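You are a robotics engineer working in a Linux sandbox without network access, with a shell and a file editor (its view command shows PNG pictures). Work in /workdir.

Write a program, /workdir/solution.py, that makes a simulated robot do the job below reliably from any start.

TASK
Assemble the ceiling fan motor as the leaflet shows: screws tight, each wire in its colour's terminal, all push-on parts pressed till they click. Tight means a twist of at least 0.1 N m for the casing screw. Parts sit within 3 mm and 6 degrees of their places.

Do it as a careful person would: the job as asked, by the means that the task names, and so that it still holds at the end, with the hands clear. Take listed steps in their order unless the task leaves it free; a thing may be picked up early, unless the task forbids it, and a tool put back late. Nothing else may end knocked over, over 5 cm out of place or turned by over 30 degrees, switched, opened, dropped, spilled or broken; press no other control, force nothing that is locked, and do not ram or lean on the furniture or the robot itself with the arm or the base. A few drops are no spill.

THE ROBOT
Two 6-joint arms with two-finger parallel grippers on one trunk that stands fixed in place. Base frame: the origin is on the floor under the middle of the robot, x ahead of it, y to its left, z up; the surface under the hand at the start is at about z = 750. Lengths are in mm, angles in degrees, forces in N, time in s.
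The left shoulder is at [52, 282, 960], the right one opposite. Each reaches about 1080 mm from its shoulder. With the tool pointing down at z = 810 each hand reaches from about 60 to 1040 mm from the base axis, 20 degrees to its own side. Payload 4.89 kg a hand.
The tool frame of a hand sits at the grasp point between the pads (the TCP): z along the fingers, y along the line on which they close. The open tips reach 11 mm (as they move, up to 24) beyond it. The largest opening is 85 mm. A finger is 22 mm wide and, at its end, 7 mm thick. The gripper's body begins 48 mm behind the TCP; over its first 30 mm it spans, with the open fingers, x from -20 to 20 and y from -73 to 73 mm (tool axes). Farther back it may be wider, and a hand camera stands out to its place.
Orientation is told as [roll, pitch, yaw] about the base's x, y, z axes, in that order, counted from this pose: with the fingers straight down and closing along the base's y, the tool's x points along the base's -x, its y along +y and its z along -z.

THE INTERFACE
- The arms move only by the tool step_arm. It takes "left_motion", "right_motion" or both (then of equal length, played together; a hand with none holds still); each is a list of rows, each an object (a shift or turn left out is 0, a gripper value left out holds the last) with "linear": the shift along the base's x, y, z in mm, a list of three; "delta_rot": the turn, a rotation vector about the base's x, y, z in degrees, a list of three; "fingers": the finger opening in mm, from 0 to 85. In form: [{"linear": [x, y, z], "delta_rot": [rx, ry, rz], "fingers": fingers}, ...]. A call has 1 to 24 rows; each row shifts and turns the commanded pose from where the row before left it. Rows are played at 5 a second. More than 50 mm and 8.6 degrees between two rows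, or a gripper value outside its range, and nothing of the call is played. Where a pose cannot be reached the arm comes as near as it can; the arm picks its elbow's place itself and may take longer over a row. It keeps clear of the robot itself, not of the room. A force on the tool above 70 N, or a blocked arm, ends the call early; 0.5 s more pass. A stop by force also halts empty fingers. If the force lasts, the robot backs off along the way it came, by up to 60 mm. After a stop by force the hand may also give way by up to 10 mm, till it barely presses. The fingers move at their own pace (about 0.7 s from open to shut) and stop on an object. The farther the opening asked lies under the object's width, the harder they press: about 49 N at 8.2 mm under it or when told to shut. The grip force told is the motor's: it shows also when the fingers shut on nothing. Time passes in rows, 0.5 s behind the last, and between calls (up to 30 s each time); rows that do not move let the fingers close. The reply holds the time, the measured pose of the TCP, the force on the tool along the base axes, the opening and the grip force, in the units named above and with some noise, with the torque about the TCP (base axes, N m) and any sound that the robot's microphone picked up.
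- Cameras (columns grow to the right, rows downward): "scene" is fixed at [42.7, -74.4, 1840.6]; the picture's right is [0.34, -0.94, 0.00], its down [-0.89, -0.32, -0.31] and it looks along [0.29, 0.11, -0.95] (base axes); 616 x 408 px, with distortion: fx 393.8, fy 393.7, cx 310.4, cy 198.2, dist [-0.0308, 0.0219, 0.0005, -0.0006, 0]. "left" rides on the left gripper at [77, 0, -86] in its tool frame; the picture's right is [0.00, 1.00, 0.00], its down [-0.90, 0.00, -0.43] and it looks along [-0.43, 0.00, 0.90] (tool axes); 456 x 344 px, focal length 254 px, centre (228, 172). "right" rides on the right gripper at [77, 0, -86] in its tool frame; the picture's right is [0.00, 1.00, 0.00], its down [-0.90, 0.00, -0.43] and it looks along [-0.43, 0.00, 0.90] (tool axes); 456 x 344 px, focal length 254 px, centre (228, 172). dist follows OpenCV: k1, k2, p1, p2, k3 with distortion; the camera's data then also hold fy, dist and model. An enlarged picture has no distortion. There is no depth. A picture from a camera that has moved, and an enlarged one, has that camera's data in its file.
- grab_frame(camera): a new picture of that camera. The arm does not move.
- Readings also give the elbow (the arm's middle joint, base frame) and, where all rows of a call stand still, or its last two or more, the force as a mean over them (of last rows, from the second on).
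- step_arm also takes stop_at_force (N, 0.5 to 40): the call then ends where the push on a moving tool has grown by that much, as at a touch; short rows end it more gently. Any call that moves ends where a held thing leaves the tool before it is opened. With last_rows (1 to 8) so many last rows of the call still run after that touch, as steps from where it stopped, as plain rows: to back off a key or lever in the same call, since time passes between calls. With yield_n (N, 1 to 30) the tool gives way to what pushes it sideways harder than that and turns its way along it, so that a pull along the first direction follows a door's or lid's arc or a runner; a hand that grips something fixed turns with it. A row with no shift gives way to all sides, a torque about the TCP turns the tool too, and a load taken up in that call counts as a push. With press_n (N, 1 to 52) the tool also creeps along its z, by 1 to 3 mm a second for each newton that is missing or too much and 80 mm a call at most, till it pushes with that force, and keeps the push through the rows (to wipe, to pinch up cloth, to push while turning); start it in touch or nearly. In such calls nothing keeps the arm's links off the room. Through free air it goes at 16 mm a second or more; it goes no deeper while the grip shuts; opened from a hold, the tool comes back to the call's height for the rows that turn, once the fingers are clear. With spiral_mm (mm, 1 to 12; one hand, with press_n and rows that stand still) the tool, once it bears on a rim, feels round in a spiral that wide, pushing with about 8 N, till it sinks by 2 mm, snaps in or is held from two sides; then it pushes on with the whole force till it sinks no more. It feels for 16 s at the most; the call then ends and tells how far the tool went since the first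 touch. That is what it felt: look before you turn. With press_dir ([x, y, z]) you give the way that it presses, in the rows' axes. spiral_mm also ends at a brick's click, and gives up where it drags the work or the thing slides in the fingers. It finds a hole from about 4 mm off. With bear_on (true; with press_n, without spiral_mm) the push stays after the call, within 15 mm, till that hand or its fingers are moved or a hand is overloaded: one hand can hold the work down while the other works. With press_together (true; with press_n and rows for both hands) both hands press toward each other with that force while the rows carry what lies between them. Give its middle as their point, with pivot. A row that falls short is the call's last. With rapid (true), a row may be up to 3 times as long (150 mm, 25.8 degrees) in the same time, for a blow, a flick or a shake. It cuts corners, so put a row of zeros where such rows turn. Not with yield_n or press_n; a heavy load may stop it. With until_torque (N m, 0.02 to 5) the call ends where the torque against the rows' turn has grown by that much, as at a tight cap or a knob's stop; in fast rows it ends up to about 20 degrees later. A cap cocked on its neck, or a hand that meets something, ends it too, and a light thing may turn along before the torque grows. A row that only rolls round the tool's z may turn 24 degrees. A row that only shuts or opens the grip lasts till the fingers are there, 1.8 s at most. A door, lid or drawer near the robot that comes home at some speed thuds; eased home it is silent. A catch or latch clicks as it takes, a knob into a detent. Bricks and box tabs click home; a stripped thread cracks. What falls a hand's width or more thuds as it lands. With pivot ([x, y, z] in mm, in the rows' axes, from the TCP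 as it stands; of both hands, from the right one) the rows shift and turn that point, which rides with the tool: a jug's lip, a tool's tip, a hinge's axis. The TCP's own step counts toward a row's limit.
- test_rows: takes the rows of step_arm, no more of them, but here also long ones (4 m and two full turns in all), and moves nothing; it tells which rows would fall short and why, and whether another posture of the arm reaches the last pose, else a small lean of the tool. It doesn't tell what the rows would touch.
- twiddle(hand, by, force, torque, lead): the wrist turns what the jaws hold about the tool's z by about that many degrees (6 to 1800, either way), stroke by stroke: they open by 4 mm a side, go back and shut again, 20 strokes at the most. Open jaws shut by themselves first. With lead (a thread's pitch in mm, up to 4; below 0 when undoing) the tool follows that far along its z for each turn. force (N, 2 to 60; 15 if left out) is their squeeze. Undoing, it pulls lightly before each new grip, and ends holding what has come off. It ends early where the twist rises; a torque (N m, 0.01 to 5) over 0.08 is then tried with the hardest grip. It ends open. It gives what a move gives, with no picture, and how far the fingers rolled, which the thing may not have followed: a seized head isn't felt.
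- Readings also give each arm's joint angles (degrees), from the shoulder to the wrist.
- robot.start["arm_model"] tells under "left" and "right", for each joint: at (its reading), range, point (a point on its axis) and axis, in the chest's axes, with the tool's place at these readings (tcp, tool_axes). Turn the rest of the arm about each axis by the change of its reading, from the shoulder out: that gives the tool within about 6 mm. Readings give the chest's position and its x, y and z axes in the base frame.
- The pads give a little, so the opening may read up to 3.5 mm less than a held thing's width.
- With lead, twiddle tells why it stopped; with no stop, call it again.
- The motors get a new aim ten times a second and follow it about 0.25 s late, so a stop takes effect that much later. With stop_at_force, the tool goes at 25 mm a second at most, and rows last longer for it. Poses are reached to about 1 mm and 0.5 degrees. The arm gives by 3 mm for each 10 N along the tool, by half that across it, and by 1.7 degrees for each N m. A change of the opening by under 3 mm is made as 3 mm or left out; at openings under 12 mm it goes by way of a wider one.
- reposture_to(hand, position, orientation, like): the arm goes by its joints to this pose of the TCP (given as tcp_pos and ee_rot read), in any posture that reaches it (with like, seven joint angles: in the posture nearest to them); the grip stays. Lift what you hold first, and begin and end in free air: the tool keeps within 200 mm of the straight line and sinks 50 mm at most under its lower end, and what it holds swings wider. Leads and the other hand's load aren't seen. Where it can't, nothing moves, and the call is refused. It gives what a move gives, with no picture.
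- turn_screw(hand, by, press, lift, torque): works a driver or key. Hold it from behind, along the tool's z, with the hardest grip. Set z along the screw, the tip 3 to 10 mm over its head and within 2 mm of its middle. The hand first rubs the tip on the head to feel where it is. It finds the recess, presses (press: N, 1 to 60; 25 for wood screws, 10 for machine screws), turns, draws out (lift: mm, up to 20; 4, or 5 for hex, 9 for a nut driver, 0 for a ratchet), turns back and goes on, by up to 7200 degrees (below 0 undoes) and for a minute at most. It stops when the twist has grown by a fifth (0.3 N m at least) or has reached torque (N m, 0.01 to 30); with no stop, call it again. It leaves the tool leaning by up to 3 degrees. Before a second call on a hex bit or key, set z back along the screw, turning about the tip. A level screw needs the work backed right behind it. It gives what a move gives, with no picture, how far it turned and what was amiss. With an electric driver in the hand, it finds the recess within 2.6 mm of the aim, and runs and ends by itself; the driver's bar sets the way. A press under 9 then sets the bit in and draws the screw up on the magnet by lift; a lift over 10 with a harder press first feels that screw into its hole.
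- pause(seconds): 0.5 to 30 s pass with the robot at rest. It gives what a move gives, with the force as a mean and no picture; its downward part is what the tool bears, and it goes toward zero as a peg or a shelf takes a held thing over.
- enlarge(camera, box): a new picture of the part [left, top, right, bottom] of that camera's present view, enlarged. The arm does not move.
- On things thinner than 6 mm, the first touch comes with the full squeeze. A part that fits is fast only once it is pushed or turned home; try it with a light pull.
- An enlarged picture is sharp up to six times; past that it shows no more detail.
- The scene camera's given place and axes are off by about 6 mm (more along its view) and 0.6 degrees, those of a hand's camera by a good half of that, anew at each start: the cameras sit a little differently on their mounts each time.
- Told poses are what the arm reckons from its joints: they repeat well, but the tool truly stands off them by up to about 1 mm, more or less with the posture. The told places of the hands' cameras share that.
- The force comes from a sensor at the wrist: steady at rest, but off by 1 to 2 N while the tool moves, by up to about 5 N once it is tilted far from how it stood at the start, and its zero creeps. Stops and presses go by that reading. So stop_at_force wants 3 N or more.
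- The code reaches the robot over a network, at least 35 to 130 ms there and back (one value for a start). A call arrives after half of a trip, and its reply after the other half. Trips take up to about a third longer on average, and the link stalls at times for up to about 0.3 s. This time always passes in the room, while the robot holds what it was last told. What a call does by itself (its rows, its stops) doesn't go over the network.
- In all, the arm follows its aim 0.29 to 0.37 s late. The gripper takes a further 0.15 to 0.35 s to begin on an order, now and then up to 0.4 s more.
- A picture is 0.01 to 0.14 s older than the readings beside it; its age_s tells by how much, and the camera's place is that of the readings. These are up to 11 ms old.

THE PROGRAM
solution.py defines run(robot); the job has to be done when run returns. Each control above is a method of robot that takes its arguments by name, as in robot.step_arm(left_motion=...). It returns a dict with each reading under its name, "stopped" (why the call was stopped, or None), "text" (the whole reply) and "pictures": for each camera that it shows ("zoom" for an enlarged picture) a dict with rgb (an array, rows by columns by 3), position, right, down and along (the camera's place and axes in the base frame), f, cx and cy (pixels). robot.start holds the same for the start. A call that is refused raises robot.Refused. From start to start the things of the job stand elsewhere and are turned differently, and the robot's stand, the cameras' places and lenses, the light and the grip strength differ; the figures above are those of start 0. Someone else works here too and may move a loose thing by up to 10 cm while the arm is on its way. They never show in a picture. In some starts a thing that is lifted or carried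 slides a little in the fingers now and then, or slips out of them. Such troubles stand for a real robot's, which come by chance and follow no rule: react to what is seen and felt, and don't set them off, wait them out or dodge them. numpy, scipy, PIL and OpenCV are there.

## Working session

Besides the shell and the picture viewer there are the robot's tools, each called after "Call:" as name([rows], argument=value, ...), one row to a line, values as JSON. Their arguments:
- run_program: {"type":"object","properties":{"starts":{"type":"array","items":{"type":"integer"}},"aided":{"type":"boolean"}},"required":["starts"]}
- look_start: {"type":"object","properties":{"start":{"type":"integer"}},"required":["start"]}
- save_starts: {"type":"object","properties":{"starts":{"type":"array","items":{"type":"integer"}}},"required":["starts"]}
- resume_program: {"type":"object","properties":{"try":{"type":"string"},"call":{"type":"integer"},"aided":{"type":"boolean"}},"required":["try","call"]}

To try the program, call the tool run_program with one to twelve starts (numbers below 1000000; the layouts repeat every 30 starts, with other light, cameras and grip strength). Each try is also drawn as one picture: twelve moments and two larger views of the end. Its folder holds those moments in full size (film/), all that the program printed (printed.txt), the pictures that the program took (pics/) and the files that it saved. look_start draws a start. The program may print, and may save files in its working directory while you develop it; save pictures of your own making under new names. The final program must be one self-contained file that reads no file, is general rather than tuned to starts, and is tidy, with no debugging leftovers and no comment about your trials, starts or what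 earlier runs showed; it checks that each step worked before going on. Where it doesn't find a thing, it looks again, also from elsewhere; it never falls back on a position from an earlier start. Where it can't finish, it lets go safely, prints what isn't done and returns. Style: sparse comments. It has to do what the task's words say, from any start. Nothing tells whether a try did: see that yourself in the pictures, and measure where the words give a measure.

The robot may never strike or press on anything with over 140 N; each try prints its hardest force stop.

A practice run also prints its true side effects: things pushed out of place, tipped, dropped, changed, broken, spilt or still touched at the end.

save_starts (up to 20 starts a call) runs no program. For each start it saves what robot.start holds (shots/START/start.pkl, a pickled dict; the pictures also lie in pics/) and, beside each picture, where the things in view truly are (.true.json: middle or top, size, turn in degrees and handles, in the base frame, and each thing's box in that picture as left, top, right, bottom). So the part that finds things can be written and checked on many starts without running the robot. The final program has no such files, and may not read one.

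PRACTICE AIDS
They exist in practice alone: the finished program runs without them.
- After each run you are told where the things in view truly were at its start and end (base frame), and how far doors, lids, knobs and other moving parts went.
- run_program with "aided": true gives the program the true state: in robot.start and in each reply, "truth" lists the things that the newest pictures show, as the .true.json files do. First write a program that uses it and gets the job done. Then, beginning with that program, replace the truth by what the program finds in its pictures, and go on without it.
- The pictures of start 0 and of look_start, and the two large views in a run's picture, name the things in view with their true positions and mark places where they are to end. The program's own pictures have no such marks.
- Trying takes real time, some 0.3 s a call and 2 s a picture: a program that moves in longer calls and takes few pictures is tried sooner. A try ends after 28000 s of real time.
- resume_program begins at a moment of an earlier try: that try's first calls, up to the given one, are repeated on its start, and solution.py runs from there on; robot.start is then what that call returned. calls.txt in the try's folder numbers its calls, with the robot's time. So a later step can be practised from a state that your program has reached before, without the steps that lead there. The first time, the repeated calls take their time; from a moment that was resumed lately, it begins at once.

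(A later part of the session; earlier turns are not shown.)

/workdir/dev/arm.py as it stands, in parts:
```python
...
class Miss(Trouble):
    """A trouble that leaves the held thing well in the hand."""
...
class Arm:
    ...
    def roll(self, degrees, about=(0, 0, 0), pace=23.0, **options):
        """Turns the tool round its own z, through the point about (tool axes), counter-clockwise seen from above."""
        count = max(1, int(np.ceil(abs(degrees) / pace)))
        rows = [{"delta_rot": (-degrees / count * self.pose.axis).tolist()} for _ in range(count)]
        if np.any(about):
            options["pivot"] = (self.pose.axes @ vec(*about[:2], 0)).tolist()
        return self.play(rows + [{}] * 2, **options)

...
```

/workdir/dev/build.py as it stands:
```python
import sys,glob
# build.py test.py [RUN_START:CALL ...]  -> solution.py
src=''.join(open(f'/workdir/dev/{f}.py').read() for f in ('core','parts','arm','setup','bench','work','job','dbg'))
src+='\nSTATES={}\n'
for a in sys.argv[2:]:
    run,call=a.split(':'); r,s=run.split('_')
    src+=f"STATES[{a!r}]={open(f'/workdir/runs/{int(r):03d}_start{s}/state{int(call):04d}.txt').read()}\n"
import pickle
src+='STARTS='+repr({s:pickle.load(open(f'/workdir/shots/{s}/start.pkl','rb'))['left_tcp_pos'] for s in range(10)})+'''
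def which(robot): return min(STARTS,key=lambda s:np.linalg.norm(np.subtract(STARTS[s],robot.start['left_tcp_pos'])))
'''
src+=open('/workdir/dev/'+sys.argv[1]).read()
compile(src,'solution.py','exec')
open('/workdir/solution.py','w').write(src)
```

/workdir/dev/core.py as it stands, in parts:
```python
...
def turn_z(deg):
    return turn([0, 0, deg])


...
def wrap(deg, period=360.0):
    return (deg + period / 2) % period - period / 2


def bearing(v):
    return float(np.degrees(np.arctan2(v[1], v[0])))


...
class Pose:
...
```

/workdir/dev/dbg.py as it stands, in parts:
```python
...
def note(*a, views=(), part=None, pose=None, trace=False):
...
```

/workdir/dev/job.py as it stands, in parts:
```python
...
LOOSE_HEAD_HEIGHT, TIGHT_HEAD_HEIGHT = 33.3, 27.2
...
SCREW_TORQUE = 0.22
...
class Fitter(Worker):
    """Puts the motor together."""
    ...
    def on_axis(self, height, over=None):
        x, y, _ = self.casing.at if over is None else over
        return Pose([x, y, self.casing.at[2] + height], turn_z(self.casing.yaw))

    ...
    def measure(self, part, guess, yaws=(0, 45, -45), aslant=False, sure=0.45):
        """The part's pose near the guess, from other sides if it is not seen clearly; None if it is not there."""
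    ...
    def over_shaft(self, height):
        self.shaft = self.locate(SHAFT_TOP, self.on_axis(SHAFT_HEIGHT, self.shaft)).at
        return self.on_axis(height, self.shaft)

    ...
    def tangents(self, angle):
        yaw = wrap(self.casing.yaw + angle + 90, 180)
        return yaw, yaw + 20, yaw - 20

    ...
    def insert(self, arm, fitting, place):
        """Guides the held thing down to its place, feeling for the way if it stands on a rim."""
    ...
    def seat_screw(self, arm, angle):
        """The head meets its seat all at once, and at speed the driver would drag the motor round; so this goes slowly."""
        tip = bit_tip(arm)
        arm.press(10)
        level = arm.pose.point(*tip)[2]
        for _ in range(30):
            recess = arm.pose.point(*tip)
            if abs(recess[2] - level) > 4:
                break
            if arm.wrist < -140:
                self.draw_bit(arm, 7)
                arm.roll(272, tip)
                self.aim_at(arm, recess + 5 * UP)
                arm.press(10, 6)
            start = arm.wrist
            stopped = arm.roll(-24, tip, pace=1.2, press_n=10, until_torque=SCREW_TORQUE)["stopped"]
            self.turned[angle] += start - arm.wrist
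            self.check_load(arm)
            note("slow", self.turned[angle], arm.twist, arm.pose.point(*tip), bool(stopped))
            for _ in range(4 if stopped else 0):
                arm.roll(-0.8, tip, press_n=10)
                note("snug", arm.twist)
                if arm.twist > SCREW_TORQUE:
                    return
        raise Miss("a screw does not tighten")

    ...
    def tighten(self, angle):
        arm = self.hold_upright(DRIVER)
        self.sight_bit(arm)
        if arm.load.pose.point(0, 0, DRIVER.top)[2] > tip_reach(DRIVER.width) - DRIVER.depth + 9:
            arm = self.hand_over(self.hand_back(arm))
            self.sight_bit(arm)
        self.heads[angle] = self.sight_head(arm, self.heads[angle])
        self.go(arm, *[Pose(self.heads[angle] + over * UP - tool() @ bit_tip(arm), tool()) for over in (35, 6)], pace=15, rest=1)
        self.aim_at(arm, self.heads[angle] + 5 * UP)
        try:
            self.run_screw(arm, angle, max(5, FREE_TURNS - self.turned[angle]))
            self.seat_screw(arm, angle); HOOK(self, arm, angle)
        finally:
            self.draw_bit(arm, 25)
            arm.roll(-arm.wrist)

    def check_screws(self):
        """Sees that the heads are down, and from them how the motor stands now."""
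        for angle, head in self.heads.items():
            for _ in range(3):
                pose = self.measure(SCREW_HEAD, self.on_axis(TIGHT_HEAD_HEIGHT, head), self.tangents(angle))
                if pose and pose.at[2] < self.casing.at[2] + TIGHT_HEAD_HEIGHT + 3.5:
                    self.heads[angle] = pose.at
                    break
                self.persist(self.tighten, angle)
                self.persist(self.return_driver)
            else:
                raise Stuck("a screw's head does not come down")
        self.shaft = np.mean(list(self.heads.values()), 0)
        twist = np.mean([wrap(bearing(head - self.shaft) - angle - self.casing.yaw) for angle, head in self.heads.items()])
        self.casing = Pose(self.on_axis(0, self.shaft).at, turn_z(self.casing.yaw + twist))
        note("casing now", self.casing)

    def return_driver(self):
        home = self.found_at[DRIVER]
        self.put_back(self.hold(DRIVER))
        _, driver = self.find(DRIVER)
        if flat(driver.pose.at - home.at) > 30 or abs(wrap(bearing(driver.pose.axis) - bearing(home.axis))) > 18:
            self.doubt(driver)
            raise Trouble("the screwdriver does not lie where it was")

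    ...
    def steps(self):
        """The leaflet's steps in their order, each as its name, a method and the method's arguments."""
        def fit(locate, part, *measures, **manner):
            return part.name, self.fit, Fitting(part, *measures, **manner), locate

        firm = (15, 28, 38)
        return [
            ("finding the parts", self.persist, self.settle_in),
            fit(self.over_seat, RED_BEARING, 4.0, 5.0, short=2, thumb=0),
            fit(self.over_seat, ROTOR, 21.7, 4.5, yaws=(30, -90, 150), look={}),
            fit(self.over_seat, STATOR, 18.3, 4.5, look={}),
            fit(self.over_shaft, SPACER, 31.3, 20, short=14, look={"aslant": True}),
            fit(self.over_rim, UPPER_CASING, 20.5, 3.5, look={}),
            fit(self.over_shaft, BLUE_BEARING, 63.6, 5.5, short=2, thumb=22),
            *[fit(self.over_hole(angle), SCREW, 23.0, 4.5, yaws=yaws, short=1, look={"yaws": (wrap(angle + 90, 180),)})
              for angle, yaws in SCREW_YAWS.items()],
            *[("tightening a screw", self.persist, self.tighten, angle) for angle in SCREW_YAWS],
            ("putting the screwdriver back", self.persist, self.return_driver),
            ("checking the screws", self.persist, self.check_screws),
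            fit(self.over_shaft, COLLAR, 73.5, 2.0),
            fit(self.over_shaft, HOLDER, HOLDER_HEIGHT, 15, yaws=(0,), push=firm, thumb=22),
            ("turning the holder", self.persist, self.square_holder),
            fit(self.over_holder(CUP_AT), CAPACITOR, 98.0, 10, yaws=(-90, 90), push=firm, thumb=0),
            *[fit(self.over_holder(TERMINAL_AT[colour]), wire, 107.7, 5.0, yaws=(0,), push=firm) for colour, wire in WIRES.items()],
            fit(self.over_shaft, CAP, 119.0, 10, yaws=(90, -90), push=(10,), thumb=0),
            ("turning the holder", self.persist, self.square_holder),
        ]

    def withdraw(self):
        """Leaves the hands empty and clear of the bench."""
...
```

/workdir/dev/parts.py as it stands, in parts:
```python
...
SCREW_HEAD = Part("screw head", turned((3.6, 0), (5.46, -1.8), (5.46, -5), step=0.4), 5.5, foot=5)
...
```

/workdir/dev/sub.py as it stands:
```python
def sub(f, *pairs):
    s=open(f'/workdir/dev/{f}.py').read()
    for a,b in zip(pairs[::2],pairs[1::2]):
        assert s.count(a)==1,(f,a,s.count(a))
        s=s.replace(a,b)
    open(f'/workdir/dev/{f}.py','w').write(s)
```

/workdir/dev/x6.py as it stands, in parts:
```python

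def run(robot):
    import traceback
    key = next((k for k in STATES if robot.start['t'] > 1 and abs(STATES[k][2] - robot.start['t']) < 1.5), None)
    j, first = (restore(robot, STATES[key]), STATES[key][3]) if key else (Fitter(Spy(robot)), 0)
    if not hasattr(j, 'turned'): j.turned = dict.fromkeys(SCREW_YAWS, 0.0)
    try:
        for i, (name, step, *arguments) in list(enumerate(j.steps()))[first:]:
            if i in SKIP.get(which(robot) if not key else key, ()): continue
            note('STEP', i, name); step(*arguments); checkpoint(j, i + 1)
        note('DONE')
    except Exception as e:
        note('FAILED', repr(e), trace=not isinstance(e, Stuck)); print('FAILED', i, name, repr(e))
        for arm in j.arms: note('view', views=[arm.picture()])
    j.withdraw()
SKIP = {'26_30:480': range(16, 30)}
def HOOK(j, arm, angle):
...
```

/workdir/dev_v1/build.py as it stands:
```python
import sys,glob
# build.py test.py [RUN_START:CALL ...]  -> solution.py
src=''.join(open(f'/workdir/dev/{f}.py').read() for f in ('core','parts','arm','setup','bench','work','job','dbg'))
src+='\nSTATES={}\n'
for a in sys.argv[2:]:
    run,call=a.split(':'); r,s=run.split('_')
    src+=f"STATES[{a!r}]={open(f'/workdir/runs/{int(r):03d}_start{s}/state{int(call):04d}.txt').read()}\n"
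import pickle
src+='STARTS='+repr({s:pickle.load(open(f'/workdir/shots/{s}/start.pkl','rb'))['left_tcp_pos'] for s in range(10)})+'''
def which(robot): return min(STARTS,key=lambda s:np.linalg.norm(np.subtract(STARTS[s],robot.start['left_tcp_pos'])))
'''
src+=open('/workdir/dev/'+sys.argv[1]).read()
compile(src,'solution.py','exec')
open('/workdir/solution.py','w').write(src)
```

```bash
cd /workdir && python3 - <<'E'
import sys; sys.path.insert(0,'dev')
from sub import sub
s=open('dev/job.py').read()
a=s.index("    def check_screws(self):"); b=s.index("    def return_driver(")
s=s[:a]+'''    def follow_casing(self):
        """Sees from the shaft and the screws' heads how the motor stands now."""
        seat, twists = self.over_shaft(0).at, []
        for angle, head in self.heads.items():
            pose = self.measure(SCREW_HEAD, self.on_axis(TIGHT_HEAD_HEIGHT, head), self.tangents(angle))
            if pose:
                twists.append(wrap(bearing(pose.at - seat) - angle - self.casing.yaw))
        if not twists:
            raise Miss("the screws' heads are not seen")
        self.casing = Pose(seat, turn_z(self.casing.yaw + np.median(twists)))
        note("casing now", self.casing, twists)

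'''+s[b:]
open('dev/job.py','w').write(s)
sub('job','''("checking the screws", self.persist, self.check_screws)''','''("finding how the motor stands", self.persist, self.follow_casing)''',
'''            for _ in range(4 if stopped else 0):
                arm.roll(-0.8, tip, press_n=10)
                note("snug", arm.twist)
                if arm.twist > SCREW_TORQUE:
                    return
''','''            for _ in range(12 if stopped else 0):
                arm.roll(-1.1, tip, press_n=10)
                note("snug", arm.twist, recess[2] - self.casing.at[2])
                if arm.twist > SCREW_TORQUE + 0.05:
                    if recess[2] > self.casing.at[2] + TIGHT_HEAD_HEIGHT + 1.5:
                        raise Miss("a screw jams before its head is down")
                    return
''',
"self.seat_screw(arm, angle); HOOK(self, arm, angle)","self.seat_screw(arm, angle)")
open('dev/main.py','w').write('''

def run(robot):
    fitter = Fitter(robot)
    steps = fitter.steps()
    for index, (_, step, *arguments) in enumerate(steps):
        try:
            step(*arguments)
        except Stuck as reason:
            print(f"Stopped because {reason}. Not done: {', '.join(name for name, *_ in steps[index:])}.")
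            break
    else:
        print("The motor is assembled.")
    fitter.withdraw()
''')
x=open('dev/x6.py').read()
x=x[:x.index("SKIP = {")]+"SKIP = {}\n"
open('dev/x6.py','w').write(x)
E
cat dev/bench.py; sed -n 1,216p dev/parts.py
```

```text
# The job board in its own axes (origin under the casing's middle): its edges and what stands up from it.
BOARD_LOW, BOARD_HIGH = vec(-205, -440), vec(165, 440)
SEAT_HEIGHT = 11.0
WALL_Y = 612.0
NEST = [
    (vec(0, 0, 31), 96),
    *[(106 * heading(angle) + step * heading(angle + 90) + 14 * UP, 9) for angle in (60, 180, 300) for step in (-11, 0, 11)],
]
FIXTURES = NEST + [
    (vec(-110, -205, 14), 25),
    *[(vec(-160, y, 9), 8) for y in (5, 45, 85)],
    *[(vec(-150, y, 14), 8) for y in (150, 275, 345)],
    *[(vec(x, -330, 14), 8) for x in (10, -35, -80)],
    *[(vec(290, y, 255), 70) for y in range(-200, 201, 100)],
]


@dataclass(eq=False)
class Thing:
    part: Part
    pose: Pose

    @property
    def middle(self):
        return self.pose.point(0, 0, (self.part.top - self.part.foot) / 2)

    def skin(self):
        part = self.part
        rings = [rim(radius, z, int(radius / 3) + 4) for radius in np.arange(part.radius, 0, -25)
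                 for z in np.linspace(-part.foot, part.top, int((part.top + part.foot) / 25) + 2)]
        return self.pose.edges(np.vstack(rings))[:, :3]


def gripper_skin(opening):
    """Points on the outside of a gripper and its camera, in tool axes."""
    tip, gap = tip_reach(opening), opening / 2
    half = [(x, gap + out, tip - back) for x in (-11, -5.5, 0, 5.5, 11) for out, back in ((0, 0), (7, 0), (9, 18), (15, 37))]
    half += [(x, y, z) for x in (-20, 0, 20) for y, z in ((gap + 28, tip - 52), (73, -48), (48, -48), (24, -48), (0, -48))]
    half += [(x, y, z) for x, z in ((-40, -70), (55, -68), (78, -68), (100, -68), (100, -110)) for y in (0, 25)]
    return np.vstack([half, np.array(half) * [1, -1, 1]])


def behind_fingers(points, opening):
    """Which points (tool axes) the fingers hide from the hand's camera."""
    hidden = np.zeros(len(points), bool)
    for face in (-11, 11):
        share = (CAMERA_AT[0] - face) / np.maximum(CAMERA_AT[0] - points[:, :1], CAMERA_AT[0] - face)
        _, y, z = (CAMERA_AT + share * (points - CAMERA_AT)).T
        back, out = tip_reach(opening) - z, np.abs(y) - opening / 2
        hidden |= (points[:, 0] < 11) & (back > -1) & (out > -0.7) & (out < 9 + back)
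    return hidden


def gripped_pose(thing, view, opening, doubt=1.0):
    """A held thing's pose in the tool, where it may have slid or swung between the pads; and the fit's quality."""
    part = thing.part
    pads = Pose((tip_reach(opening) - min(part.depth, 24) / 2) * UP)
    inner = pads.inverse() @ thing.pose

    def shape(eye):
        edges = inner.edges(part.shape(inner.local(eye)))
        points = edges[:, :3] + pads.at
        return edges[~behind_fingers(points, opening) & view.inside(view.project(points))]

    spread = vec(1.0, 0.8, 1.5, 1.5 if part.depth < 10 or part is ROTOR else 0.5, 2.0, 1.5 if part.period else 0.2)
    fits = [fit_pose(shape, pads, [view], 0.5 * doubt * spread, part.reaches(1.2, 0.8, 0.5), start)
            for start in likely_changes(shape, pads, view, doubt * spread, 0.3 + part.extent / 150)]
    pose, share = max(fits, key=lambda fit: fit[1])
    return pose @ inner, share


def placed(points, pose):
    return points @ pose.axes.T + pose.at


class Bench:
    """What is known to stand on the table."""

    def __init__(self, casing):
        self.board = Pose(casing.at - SEAT_HEIGHT * UP, turn_z(wrap(casing.yaw, 120)))
        self.things = []

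    def standing(self, fixtures):
        return [(self.board.point(*top), radius) for top, radius in fixtures]

    def cylinders(self, but=None, fixtures=FIXTURES):
        loose = [piece for thing in self.things if thing is not but for piece in outline(thing.part, thing.pose)]
        return self.standing(fixtures) + loose

    def gaps(self, points, but):
        tops, radii = map(np.array, zip(*self.cylinders(but)))
        return np.linalg.norm(points[:, None, :2] - tops[:, :2], axis=2) - radii, tops[:, 2]

    def off_board(self, points):
        local = placed(np.atleast_2d(points), self.board.inverse())[:, :2]
        return np.maximum(BOARD_LOW - local, local - BOARD_HIGH).max(1)

    def ground(self, points):
        return self.board.at[2] - TABLE_DROP * (self.off_board(points).min() > 0)

    def room(self, points, but=None):
        """How far the points are from all else that stands about."""
        gaps, tops = self.gaps(points, but)
        sunk = points[:, 2] < self.board.at[2]
        return min(np.maximum(gaps, points[:, 2:] - tops).min(), self.off_board(points)[sunk].min(initial=99))

    def rise(self, points, margin, unseen):
        """How far the points must rise to pass over everything, and over unseen things that tall."""
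        gaps, tops = self.gaps(points, None)
        floor = np.maximum(np.where(gaps < 18, tops, 0).max(1), self.board.at[2] + unseen)
        return max(0.0, (floor + margin - points[:, 2]).max())

    def free_spot(self, side, need=60.0):
        """A bare place on the board that both arms reach."""
        spots = [self.board.point(x, y, 0) for x in range(-100, 101, 20) for y in range(-300, 301, 20)]
        room = self.gaps(np.array(spots), None)[0].min(1)
        wish = self.board.point(50, 210 * side, 0)
        return max(zip(spots, room), key=lambda entry: min(entry[1], need) - 0.03 * flat(entry[0] - wish))[0]

    def clears_wall(self, arm, hand):
        """The wrist stands out to the left of the hand, toward the wall."""
        reach = hand.at - arm.base
        slew = np.radians(bearing(reach)) + np.arcsin(min(1.0, 127 / flat(reach)))
        wrist = -100 * np.sin(slew) + 195 * np.cos(slew) + 45 * abs(np.sin(slew))
        return self.board.local(hand.at)[1] + max(wrist * (arm.sign > 0), 105) < WALL_Y - 10


@dataclass
class Grasp:
    hand: Pose
    width: float
    opening: float
    cost: float = 0.0
    final: bool = True  # whether the thing can be fitted or handed on from this grasp
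    grounded: bool = False  # whether the finger tips go down to what the thing lies on


def top_grip(thing, axes):
    part = thing.part
    return Pose(thing.pose.point(0, 0, part.top - part.depth + tip_reach(part.width)) - part.aside * axes[:, 0], axes)


def upright_grasps(thing):
    part, pose = thing.part, thing.pose
    if part is HOLDER:
        yaws = wrap(pose.yaw + vec(-90, 90))
    else:
        yaws = np.arange(-165, 166, 15)
    lean = turn_onto(UP, pose.axis) if pose.tilt > 3 else np.eye(3)
    for yaw in yaws:
        for side in (-1, 1) if part is ROTOR else (0,):
            hand = top_grip(thing, lean @ tool(yaw)).shifted(side * 68.6 * heading(yaw + 90))
            swing = 200 * abs(lean[:, 2] @ heading(yaw))  # a leaning thing swings unless the pads close along its lean
            for play in (14, 8):
                yield Grasp(hand, part.width, part.width + play, 14 - play + swing)


def lying_grasps(thing, bench):
    """From above, across the thing and clear of its top end; failing that, any grasp that gets it into the open."""
    part, pose = thing.part, thing.pose
    along = bearing(pose.axis)
    options = [(pose.point(0, 0, part.waist[0]), along, part.waist[1], 0)] if pose.tilt > 65 else []
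    for yaw in [*(along + np.arange(0, 180, 15)), bench.board.yaw, bench.board.yaw + 90] if part is not DRIVER else ():
        width, skew = np.ptp(thing.skin() @ heading(yaw + 90)), np.radians(yaw - along)
        awkward = 100 + 8 * abs(np.sin(skew)) + 6 * abs(np.sin(2 * skew))
        if width < 72:
            options += [(thing.middle + shift * heading(yaw), yaw, width, awkward + abs(shift)) for shift in range(-8, 9, 2)]
    for point, forward, width, awkward in options:
        for back, play in ((0, 12), (0, 6), (180, 12), (180, 6)):
            hand, opening = Pose(point, tool(forward + back)), max(width + play, 12.5)
            tips = placed(gripper_skin(opening), hand)
            ground = bench.ground(tips[tips[:, 2] < tips[:, 2].min() + 1])
            lowest = max(ground + 0.8, point[2] - 7)
            if lowest < max(point[2], thing.middle[2]) - 1.5:
                hand.at[2] = lowest + tip_reach(width)
                cost = awkward + 12 - play + back * (part is DRIVER)
                yield Grasp(hand, width, opening, cost, final=not awkward, grounded=lowest < ground + 1 and opening < 22)


def grasps(thing, bench):
    """The grasps that leave room for the gripper, the best first."""
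    roomy = []
    for grasp in upright_grasps(thing) if thing.pose.tilt < 20 else lying_grasps(thing, bench):
        room, yaw = bench.room(placed(gripper_skin(grasp.opening), grasp.hand), thing), swing_and_yaw(grasp.hand.axes)[1]
        if room > 0.8 and abs(yaw) <= 171:
            grasp.cost += 3 * max(0, 9 - room) + abs(yaw) / 30
            roomy.append(grasp)
    return sorted(roomy, key=lambda grasp: grasp.cost)


@dataclass(eq=False)
class Part:
    """A thing's looks and measures in its own axes: z up as it is fitted, from -foot to top."""

    name: str
    shape: Callable
    radius: float
    top: float = 0.0
    foot: float = 0.0
    colour: str = None
    flesh: np.ndarray = None  # points that show the colour
    texture: Callable = None  # a shape of edges whose direction alone is sure
    period: float = 0.0  # the turn after which it looks the same; 0 if it is round
    rests: tuple = ()  # the ways it may lie: tilt, and height of its origin
    width: float = 0.0  # between the pads
    depth: float = 0.0  # of the finger tips below its top
    aside: float = 0.0  # of its axis from the pads' middle, along the tool's x
    waist: tuple = ()  # where along it the pads go when it lies, and its width there
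    squeeze: float = 99.0  # how far under its width the fingers are sent

    @property
    def extent(self):
        return max(self.radius, self.top, self.foot)

    def reaches(self, *sizes):
        return np.array(sizes) * (0.6 + self.extent / 70)

    def turns(self, tilt, grain):
        lever = self.radius if self.period else max(self.top, self.foot, self.radius) * np.sin(np.radians(tilt))
        period = self.period if self.period and not tilt else 360
        return np.linspace(0, period, max(1, int(np.radians(period) * lever / (2.6 * grain))), endpoint=False)


TABLE_DROP, TABLE_FRONT = 12.0, -235.0
BOLT_CIRCLE = 87.0
CUP_AT = vec(0, 34, 0)
TERMINAL_AT = {"red": vec(-16, -30, 0), "blue": vec(0, -30, 0), "black": vec(16, -30, 0)}
SLOTS = thrice(rim(3.7, 0, 12, (0, 180), (BOLT_CIRCLE, 2.5)), rim(3.7, 0, 12, (180, 360), (BOLT_CIRCLE, -2.5)))
SHAFT = turned((6.35, 97.8), (7.95, 95.8), (7.95, 3.3), (12.25, 3.3), (12.25, 0), step=2)


def thread(eye):
    return np.vstack([rim(2.85, z, 3, (bearing(eye) - 45, bearing(eye) + 45)) for z in range(-9, 4)])


def round_shaft(part):
    """The part without the edges that the shaft hides."""
    def shape(eye):
        edges, toward = part.shape(eye), heading(bearing(eye))
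        return edges[(edges[:, :3] @ toward > 0) | (np.abs(edges[:, :3] @ np.cross(UP, toward)) > 9)]

    return replace(part, shape=shape)


SHAFT_TOP = Part("shaft", turned((6.35, 0), (7.95, -2), (7.95, -14), step=0.7), 8, foot=14)
SCREW_HOLE = Part("screw hole", rims((2.65, 0)), 2.7)
SCREW_HEAD = Part("screw head", turned((3.6, 0), (5.46, -1.8), (5.46, -5), step=0.4), 5.5, foot=5)
BIT = Part("bit", turned((3, 15.5), (3, 4), (0.7, 0), step=0.5), 3, top=15.5, colour="black", flesh=line([0, 0, 3], [0, 0, 13]))
SEAT = Part("bearing seat", rims((19.0, 0), (17.1, 0)), 19)
CASING_RIM = Part(
    "casing rim", joined(rims((95.65, 19)), thrice(rim(7, 19, 20, at=(BOLT_CIRCLE, 0)), rim(2.65, 19, 12, at=(BOLT_CIRCLE, 0)))),
    96, top=19, foot=11, period=120)
LOWER_CASING = replace(CASING_RIM, name="lower casing", shape=joined(CASING_RIM.shape, SEAT.shape, rims((75.2, 3), (64.6, -1))))
RED_BEARING = Part("red bearing", rims((15.55, 0), (13.47, 0), (8.68, 0), (6.6, 0), (5.9, -0.75)), 16, foot=10,
                   colour="red", flesh=rim(11, 0, 12), width=32, depth=5)
BLUE_BEARING = Part("blue bearing", rims((17.05, 0), (15, 0), (11.07, 0), (9, 0), (8.3, -0.8)), 17.5, foot=11,
                    colour="blue", flesh=rim(13, 0, 12), width=35, depth=5)
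ROTOR = Part("rotor", rims((72.15, 0), (64.6, 0), (74.35, -4), (62.4, -3.5)), 74.4, foot=20.5,
             colour="grey", flesh=rim(68.5, 0, 24), width=12.4, depth=16)
STATOR = Part("stator", joined(rims((61.1, 0), (55.9, 1), (44.2, 1), (6.35, 97.8)), SHAFT), 61, top=97.8, foot=23.2,
              colour="copper", flesh=rim(50, 1, 40), rests=((10.5, 21),), width=16, depth=45)
SPACER = Part("spacer", joined(turned((11.4, 8.5), (11.4, -8.5)), lambda eye: rim(9.03, np.sign(eye[2]) * 8.5)), 11.4,
              top=8.5, foot=8.5, colour="brass", flesh=rim(10.2, 7, 12), rests=((90, 11.4),), width=22.8, depth=5,
              waist=(-10.5, 22.8))
UPPER_CASING = Part(
    "upper casing", joined(rims((101.25, 0), (56.9, 25.9), (21.82, 38.5), (18.13, 39.15), (9.04, 32.3)), SLOTS),
    101.3, top=39.2, foot=4.3, colour="black", flesh=rim(45, 28, 24), period=120, width=43.5, depth=8)
SCREW = Part("screw", turned((3.6, 10.3), (5.46, 8.5), (5.46, 5.3), (2.85, 5.3), (2.85, -9.3), (2, -10.4), step=0.6),
             5.5, top=10.3, foot=10.4, colour="grey", flesh=line([0, 0, -8], [0, 0, 9], 8), rests=((80, 0), (55, 4), (30, 4)),
             texture=thread, width=11, depth=5.5, aside=-4, waist=(-9.5, 5.7))
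COLLAR = Part("stop collar", rims((13, -0.6), (8.95, 0), (8.27, -1.2)), 13, foot=10,
              colour="grey", flesh=rim(11, 0, 12), width=25.5, depth=8)
HOLDER = Part(
    "terminal holder", fixed(rim(11.8, 0, 40), rim(8.07, 0, 30), *[rim(r, -0.2, 50, at=CUP_AT) for r in (16.6, 15.1)],
                             *[rim(r, -0.45, int(4 * r), at=at) for at in TERMINAL_AT.values() for r in (6.7, 3.23)],
                             frame((-24, -37), (24, -23), -1.15)),
    51, foot=18, colour="blue", flesh=rim(4.5, 0, 8, at=TERMINAL_AT["blue"]), period=360, width=23.5, depth=13)
CAPACITOR = Part("capacitor", turned((13.55, 23), (13.55, -21.1), (11.45, -23), step=1.5), 13.6, top=23, foot=23,
                 colour="grey", flesh=line([0, 0, -20], [0, 0, 20], 8), rests=((90, 13.5),), width=27, depth=17,
                 waist=(-9, 27))
WIRES = {
    colour: Part(f"{colour} wire", turned((1.4, 38.7), (1.4, 0), (2.83, 0), (3.6, -0.6), (3.6, -18), step=0.8), 3.6,
                 top=38.7, foot=28, colour=colour, flesh=np.vstack([rim(2.3, z, 4) for z in (-11, -6, -1)]), rests=((90, 3.6),),
                 width=7.3, depth=49, waist=(-24, 7.3))
    for colour in TERMINAL_AT}
CAP = Part("rubber cap", turned((10, 0), (11.95, -2.2), (12, -17)), 12, foot=17,
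           colour="black", flesh=rim(10, -3, 12), rests=((90, 12),), width=24, depth=7, waist=(-21, 24), squeeze=3.5)
DRIVER = Part(
    "screwdriver", turned((6, 102), (12.2, 98.5), (15.6, 92), (15.8, 89), (15.8, 44), (14, 34), (12.2, 24.5), (12.6, 10),
                          (12.1, 3), (7, 0), (3, 0), (3, -86.5), (3, -98), (0.7, -102), step=2, bands=(89, 24.5, -86.5)),
    16, top=102, foot=102, colour="red", flesh=line([0, 0, 4], [0, 0, 20], 6), rests=((85.5, 11),), width=31.5,
    depth=48, waist=(16, 24.8))

# The most distinctive first: each one found rules out its place for the rest.
PARTS = [BLUE_BEARING, RED_BEARING, HOLDER, UPPER_CASING, STATOR, DRIVER, ROTOR, COLLAR, CAPACITOR, SPACER, CAP,
         *WIRES.values(), SCREW]


def postures(part):
    return ((0, part.foot), *part.rests)


def outline(part, pose):
    """Upright cylinders that hold the part: top middle and radius."""
    if part is STATOR:
        return [(pose.point(0, 0, 8), 63), (pose.point(0, 0, 50), 10), (pose.point(0, 0, part.top), 10)]
    if part is UPPER_CASING:
        return [(pose.at, 102), (pose.point(0, 0, 27), 79), (pose.point(0, 0, part.top), 22)]
    if part is HOLDER:
        return [(pose.at, 13), (pose.point(*CUP_AT), 17), *[(pose.point(*at), 10) for at in TERMINAL_AT.values()]]
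    if pose.tilt < 20:
        return [(pose.point(0, 0, part.top), part.radius)]
    heights = np.linspace(-part.foot, part.top, int((part.top + part.foot) / max(part.radius, 6)) + 2)
    sizes = np.where((heights < -5) & (part is DRIVER), 5, part.radius)
    inward = np.clip(heights, 0.5 * sizes - part.foot, part.top - 0.5 * sizes)
    return [(pose.point(0, 0, z) + size * UP, size) for z, size in zip(inward, sizes)]


def open_ground(view, board, cylinders):
    """Where the view shows the table or the board rather than one of the cylinders."""
    def paint(points, value):
        cv2.fillConvexPoly(mask, cv2.convexHull(np.clip(view.project(points), -5e3, 5e3).astype(np.int32)), value)

    mask = np.zeros(view.rgb.shape[:2], np.float32)
    below = board.local(view.eye)
    paint([board.point(np.clip(below[0] + x, TABLE_FRONT + 4, 260), np.clip(below[1] + y, -580, 580), -TABLE_DROP)
           for x in (-300, 300) for y in (-400, 400)], 1.0)
    for top, radius in cylinders:
        if flat(top - view.eye) < 500:
            paint(np.vstack([rim(radius + 2, z, 16, at=top)[:, :3] for z in (board.at[2], top[2])]), 0.0)
    return mask


def spot(part, views, board, cylinders):
    """Places in far views that look like the part, the likeliest first."""
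    grain = max(0.9, part.extent / 30)
    knots = []
    for view in views:
        scale = view.f / (view.eye[2] - board.at[2])
        window = (int(2 * min(part.extent, 3 * part.radius) * scale) + 1,) * 2
        ground = open_ground(view, board, cylinders)
        a, b = [wave * ground for wave in edge_field(view.blurred(0.5 * grain * scale))]
        roundness = cv2.blur(np.hypot(a, b), window) - np.hypot(cv2.blur(a, window), cv2.blur(b, window))
        interest = roundness * np.minimum(cv2.blur(view.mask(part.colour) * ground, window), 0.15) * ground
        for _ in range(12):
            _, value, _, pixel = cv2.minMaxLoc(interest)
            cv2.circle(interest, pixel, int(0.7 * window[0]), 0.0, -1)
            knots.append((value, view, pixel))
    found = []
    for value, view, pixel in sorted(knots, key=lambda knot: -knot[0])[:36 if part.colour == "grey" else 12]:
        for tilt, height in postures(part) if value > 0 else ():
            guess = Pose(view.on_level(pixel, board.at[2] + height), turn_y(tilt))
            found.append(search(part, guess, view, 0.8 * part.extent + 3, grain, turns=part.turns(tilt, grain)))
    places = []
    for pose, score in sorted(found, key=lambda entry: -entry[1]):
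        if score > 0.2 and board.local(pose.at)[0] > TABLE_FRONT + 2 and all(flat(pose.at - other.at) > 0.7 * part.extent + 8 for other, _ in places):
            places.append((pose, score))
    return places


def crossing(part, guess, views, radius):
    """Where the lines of sight to the part meet, and how well it matched in the worst view."""
    normal, moment, scores = np.zeros((3, 3)), np.zeros(3), []
    for view in views:
        seen, score = search(part, guess, view, radius, 0.3 + part.extent / 110, normal=unit(view.eye - guess.at) if part is BIT else UP)
        sight = unit(seen.at - view.eye)
        across = np.eye(3) - np.outer(sight, sight)
        normal, moment, scores = normal + across, moment + across @ view.eye, scores + [score]
    return np.linalg.solve(normal + 1e-3 * np.eye(3), moment + 1e-3 * guess.at), min(scores)


def pin_down(part, guess, views, radius=5.0, play=2.0):
    """The part's pose from two views and a guess that is good to radius (mm) and play (degrees); and the fit's quality."""
    spin = play if part.period or guess.tilt > 5 else 0.01
    start = Pose(crossing(part, guess, views, radius)[0], guess.axes)
    return fit_pose(part.shape, start, views, (2, 2, 3, play, play, spin), part.reaches(2.0, 1.2, 0.7, 0.5))


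def likeness(part, pose, views, share):
    """A fit's merit: its edges' direction and place, and the colour in the view with the least glare."""
    direction = np.mean([search(replace(part, colour=None), pose, view, 0, 0.3 + part.extent / 110)[1] for view in views])
    cover = max(view.sample(view.mask(part.colour), view.project(pose.edges(part.flesh)[:, :3])).mean()
                for view in views) if part.colour else 1
    return float((direction + share) / 2 * min(1, 0.2 + 1.6 * cover))


def identify(part, views, near, level, radius):
    """The part's pose in two close views, whichever way it lies on about that level; and how well it matches."""
    grain = 0.35 + part.extent / 70
    sight = unit(near - views[0].eye)
    guesses = []
    for tilt, height in postures(part):
        plane = Pose(near + sight * (level + height - near[2]) / sight[2])
        sheets = [Sheet(view, part, plane, radius + 6, grain) for view in views]
        for angle in np.arange(0, 120, 1.5) if part.period == 120 else part.turns(tilt, grain):
            pose = Pose(plane.at, turn_z(angle) @ turn_y(tilt))
            hits = [sheet.best(pose, radius + 6 * i) for i, sheet in enumerate(sheets)]
            guesses.append((hits[0][1] + hits[1][1], hits[0][0]))
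    fits = []
    for _, pose in sorted(guesses, key=lambda guess: -guess[0])[:6]:
        for reach in (12, 2):
            pose, share = pin_down(part, pose, views, reach, 8 if pose.tilt > 5 else 2)
        fits.append((pose, likeness(part, pose, views, share)))
    return max(fits, key=lambda fit: fit[1])
```

```bash
cd /workdir && python3 dev/build.py x6.py
```

```text
(no output)
```

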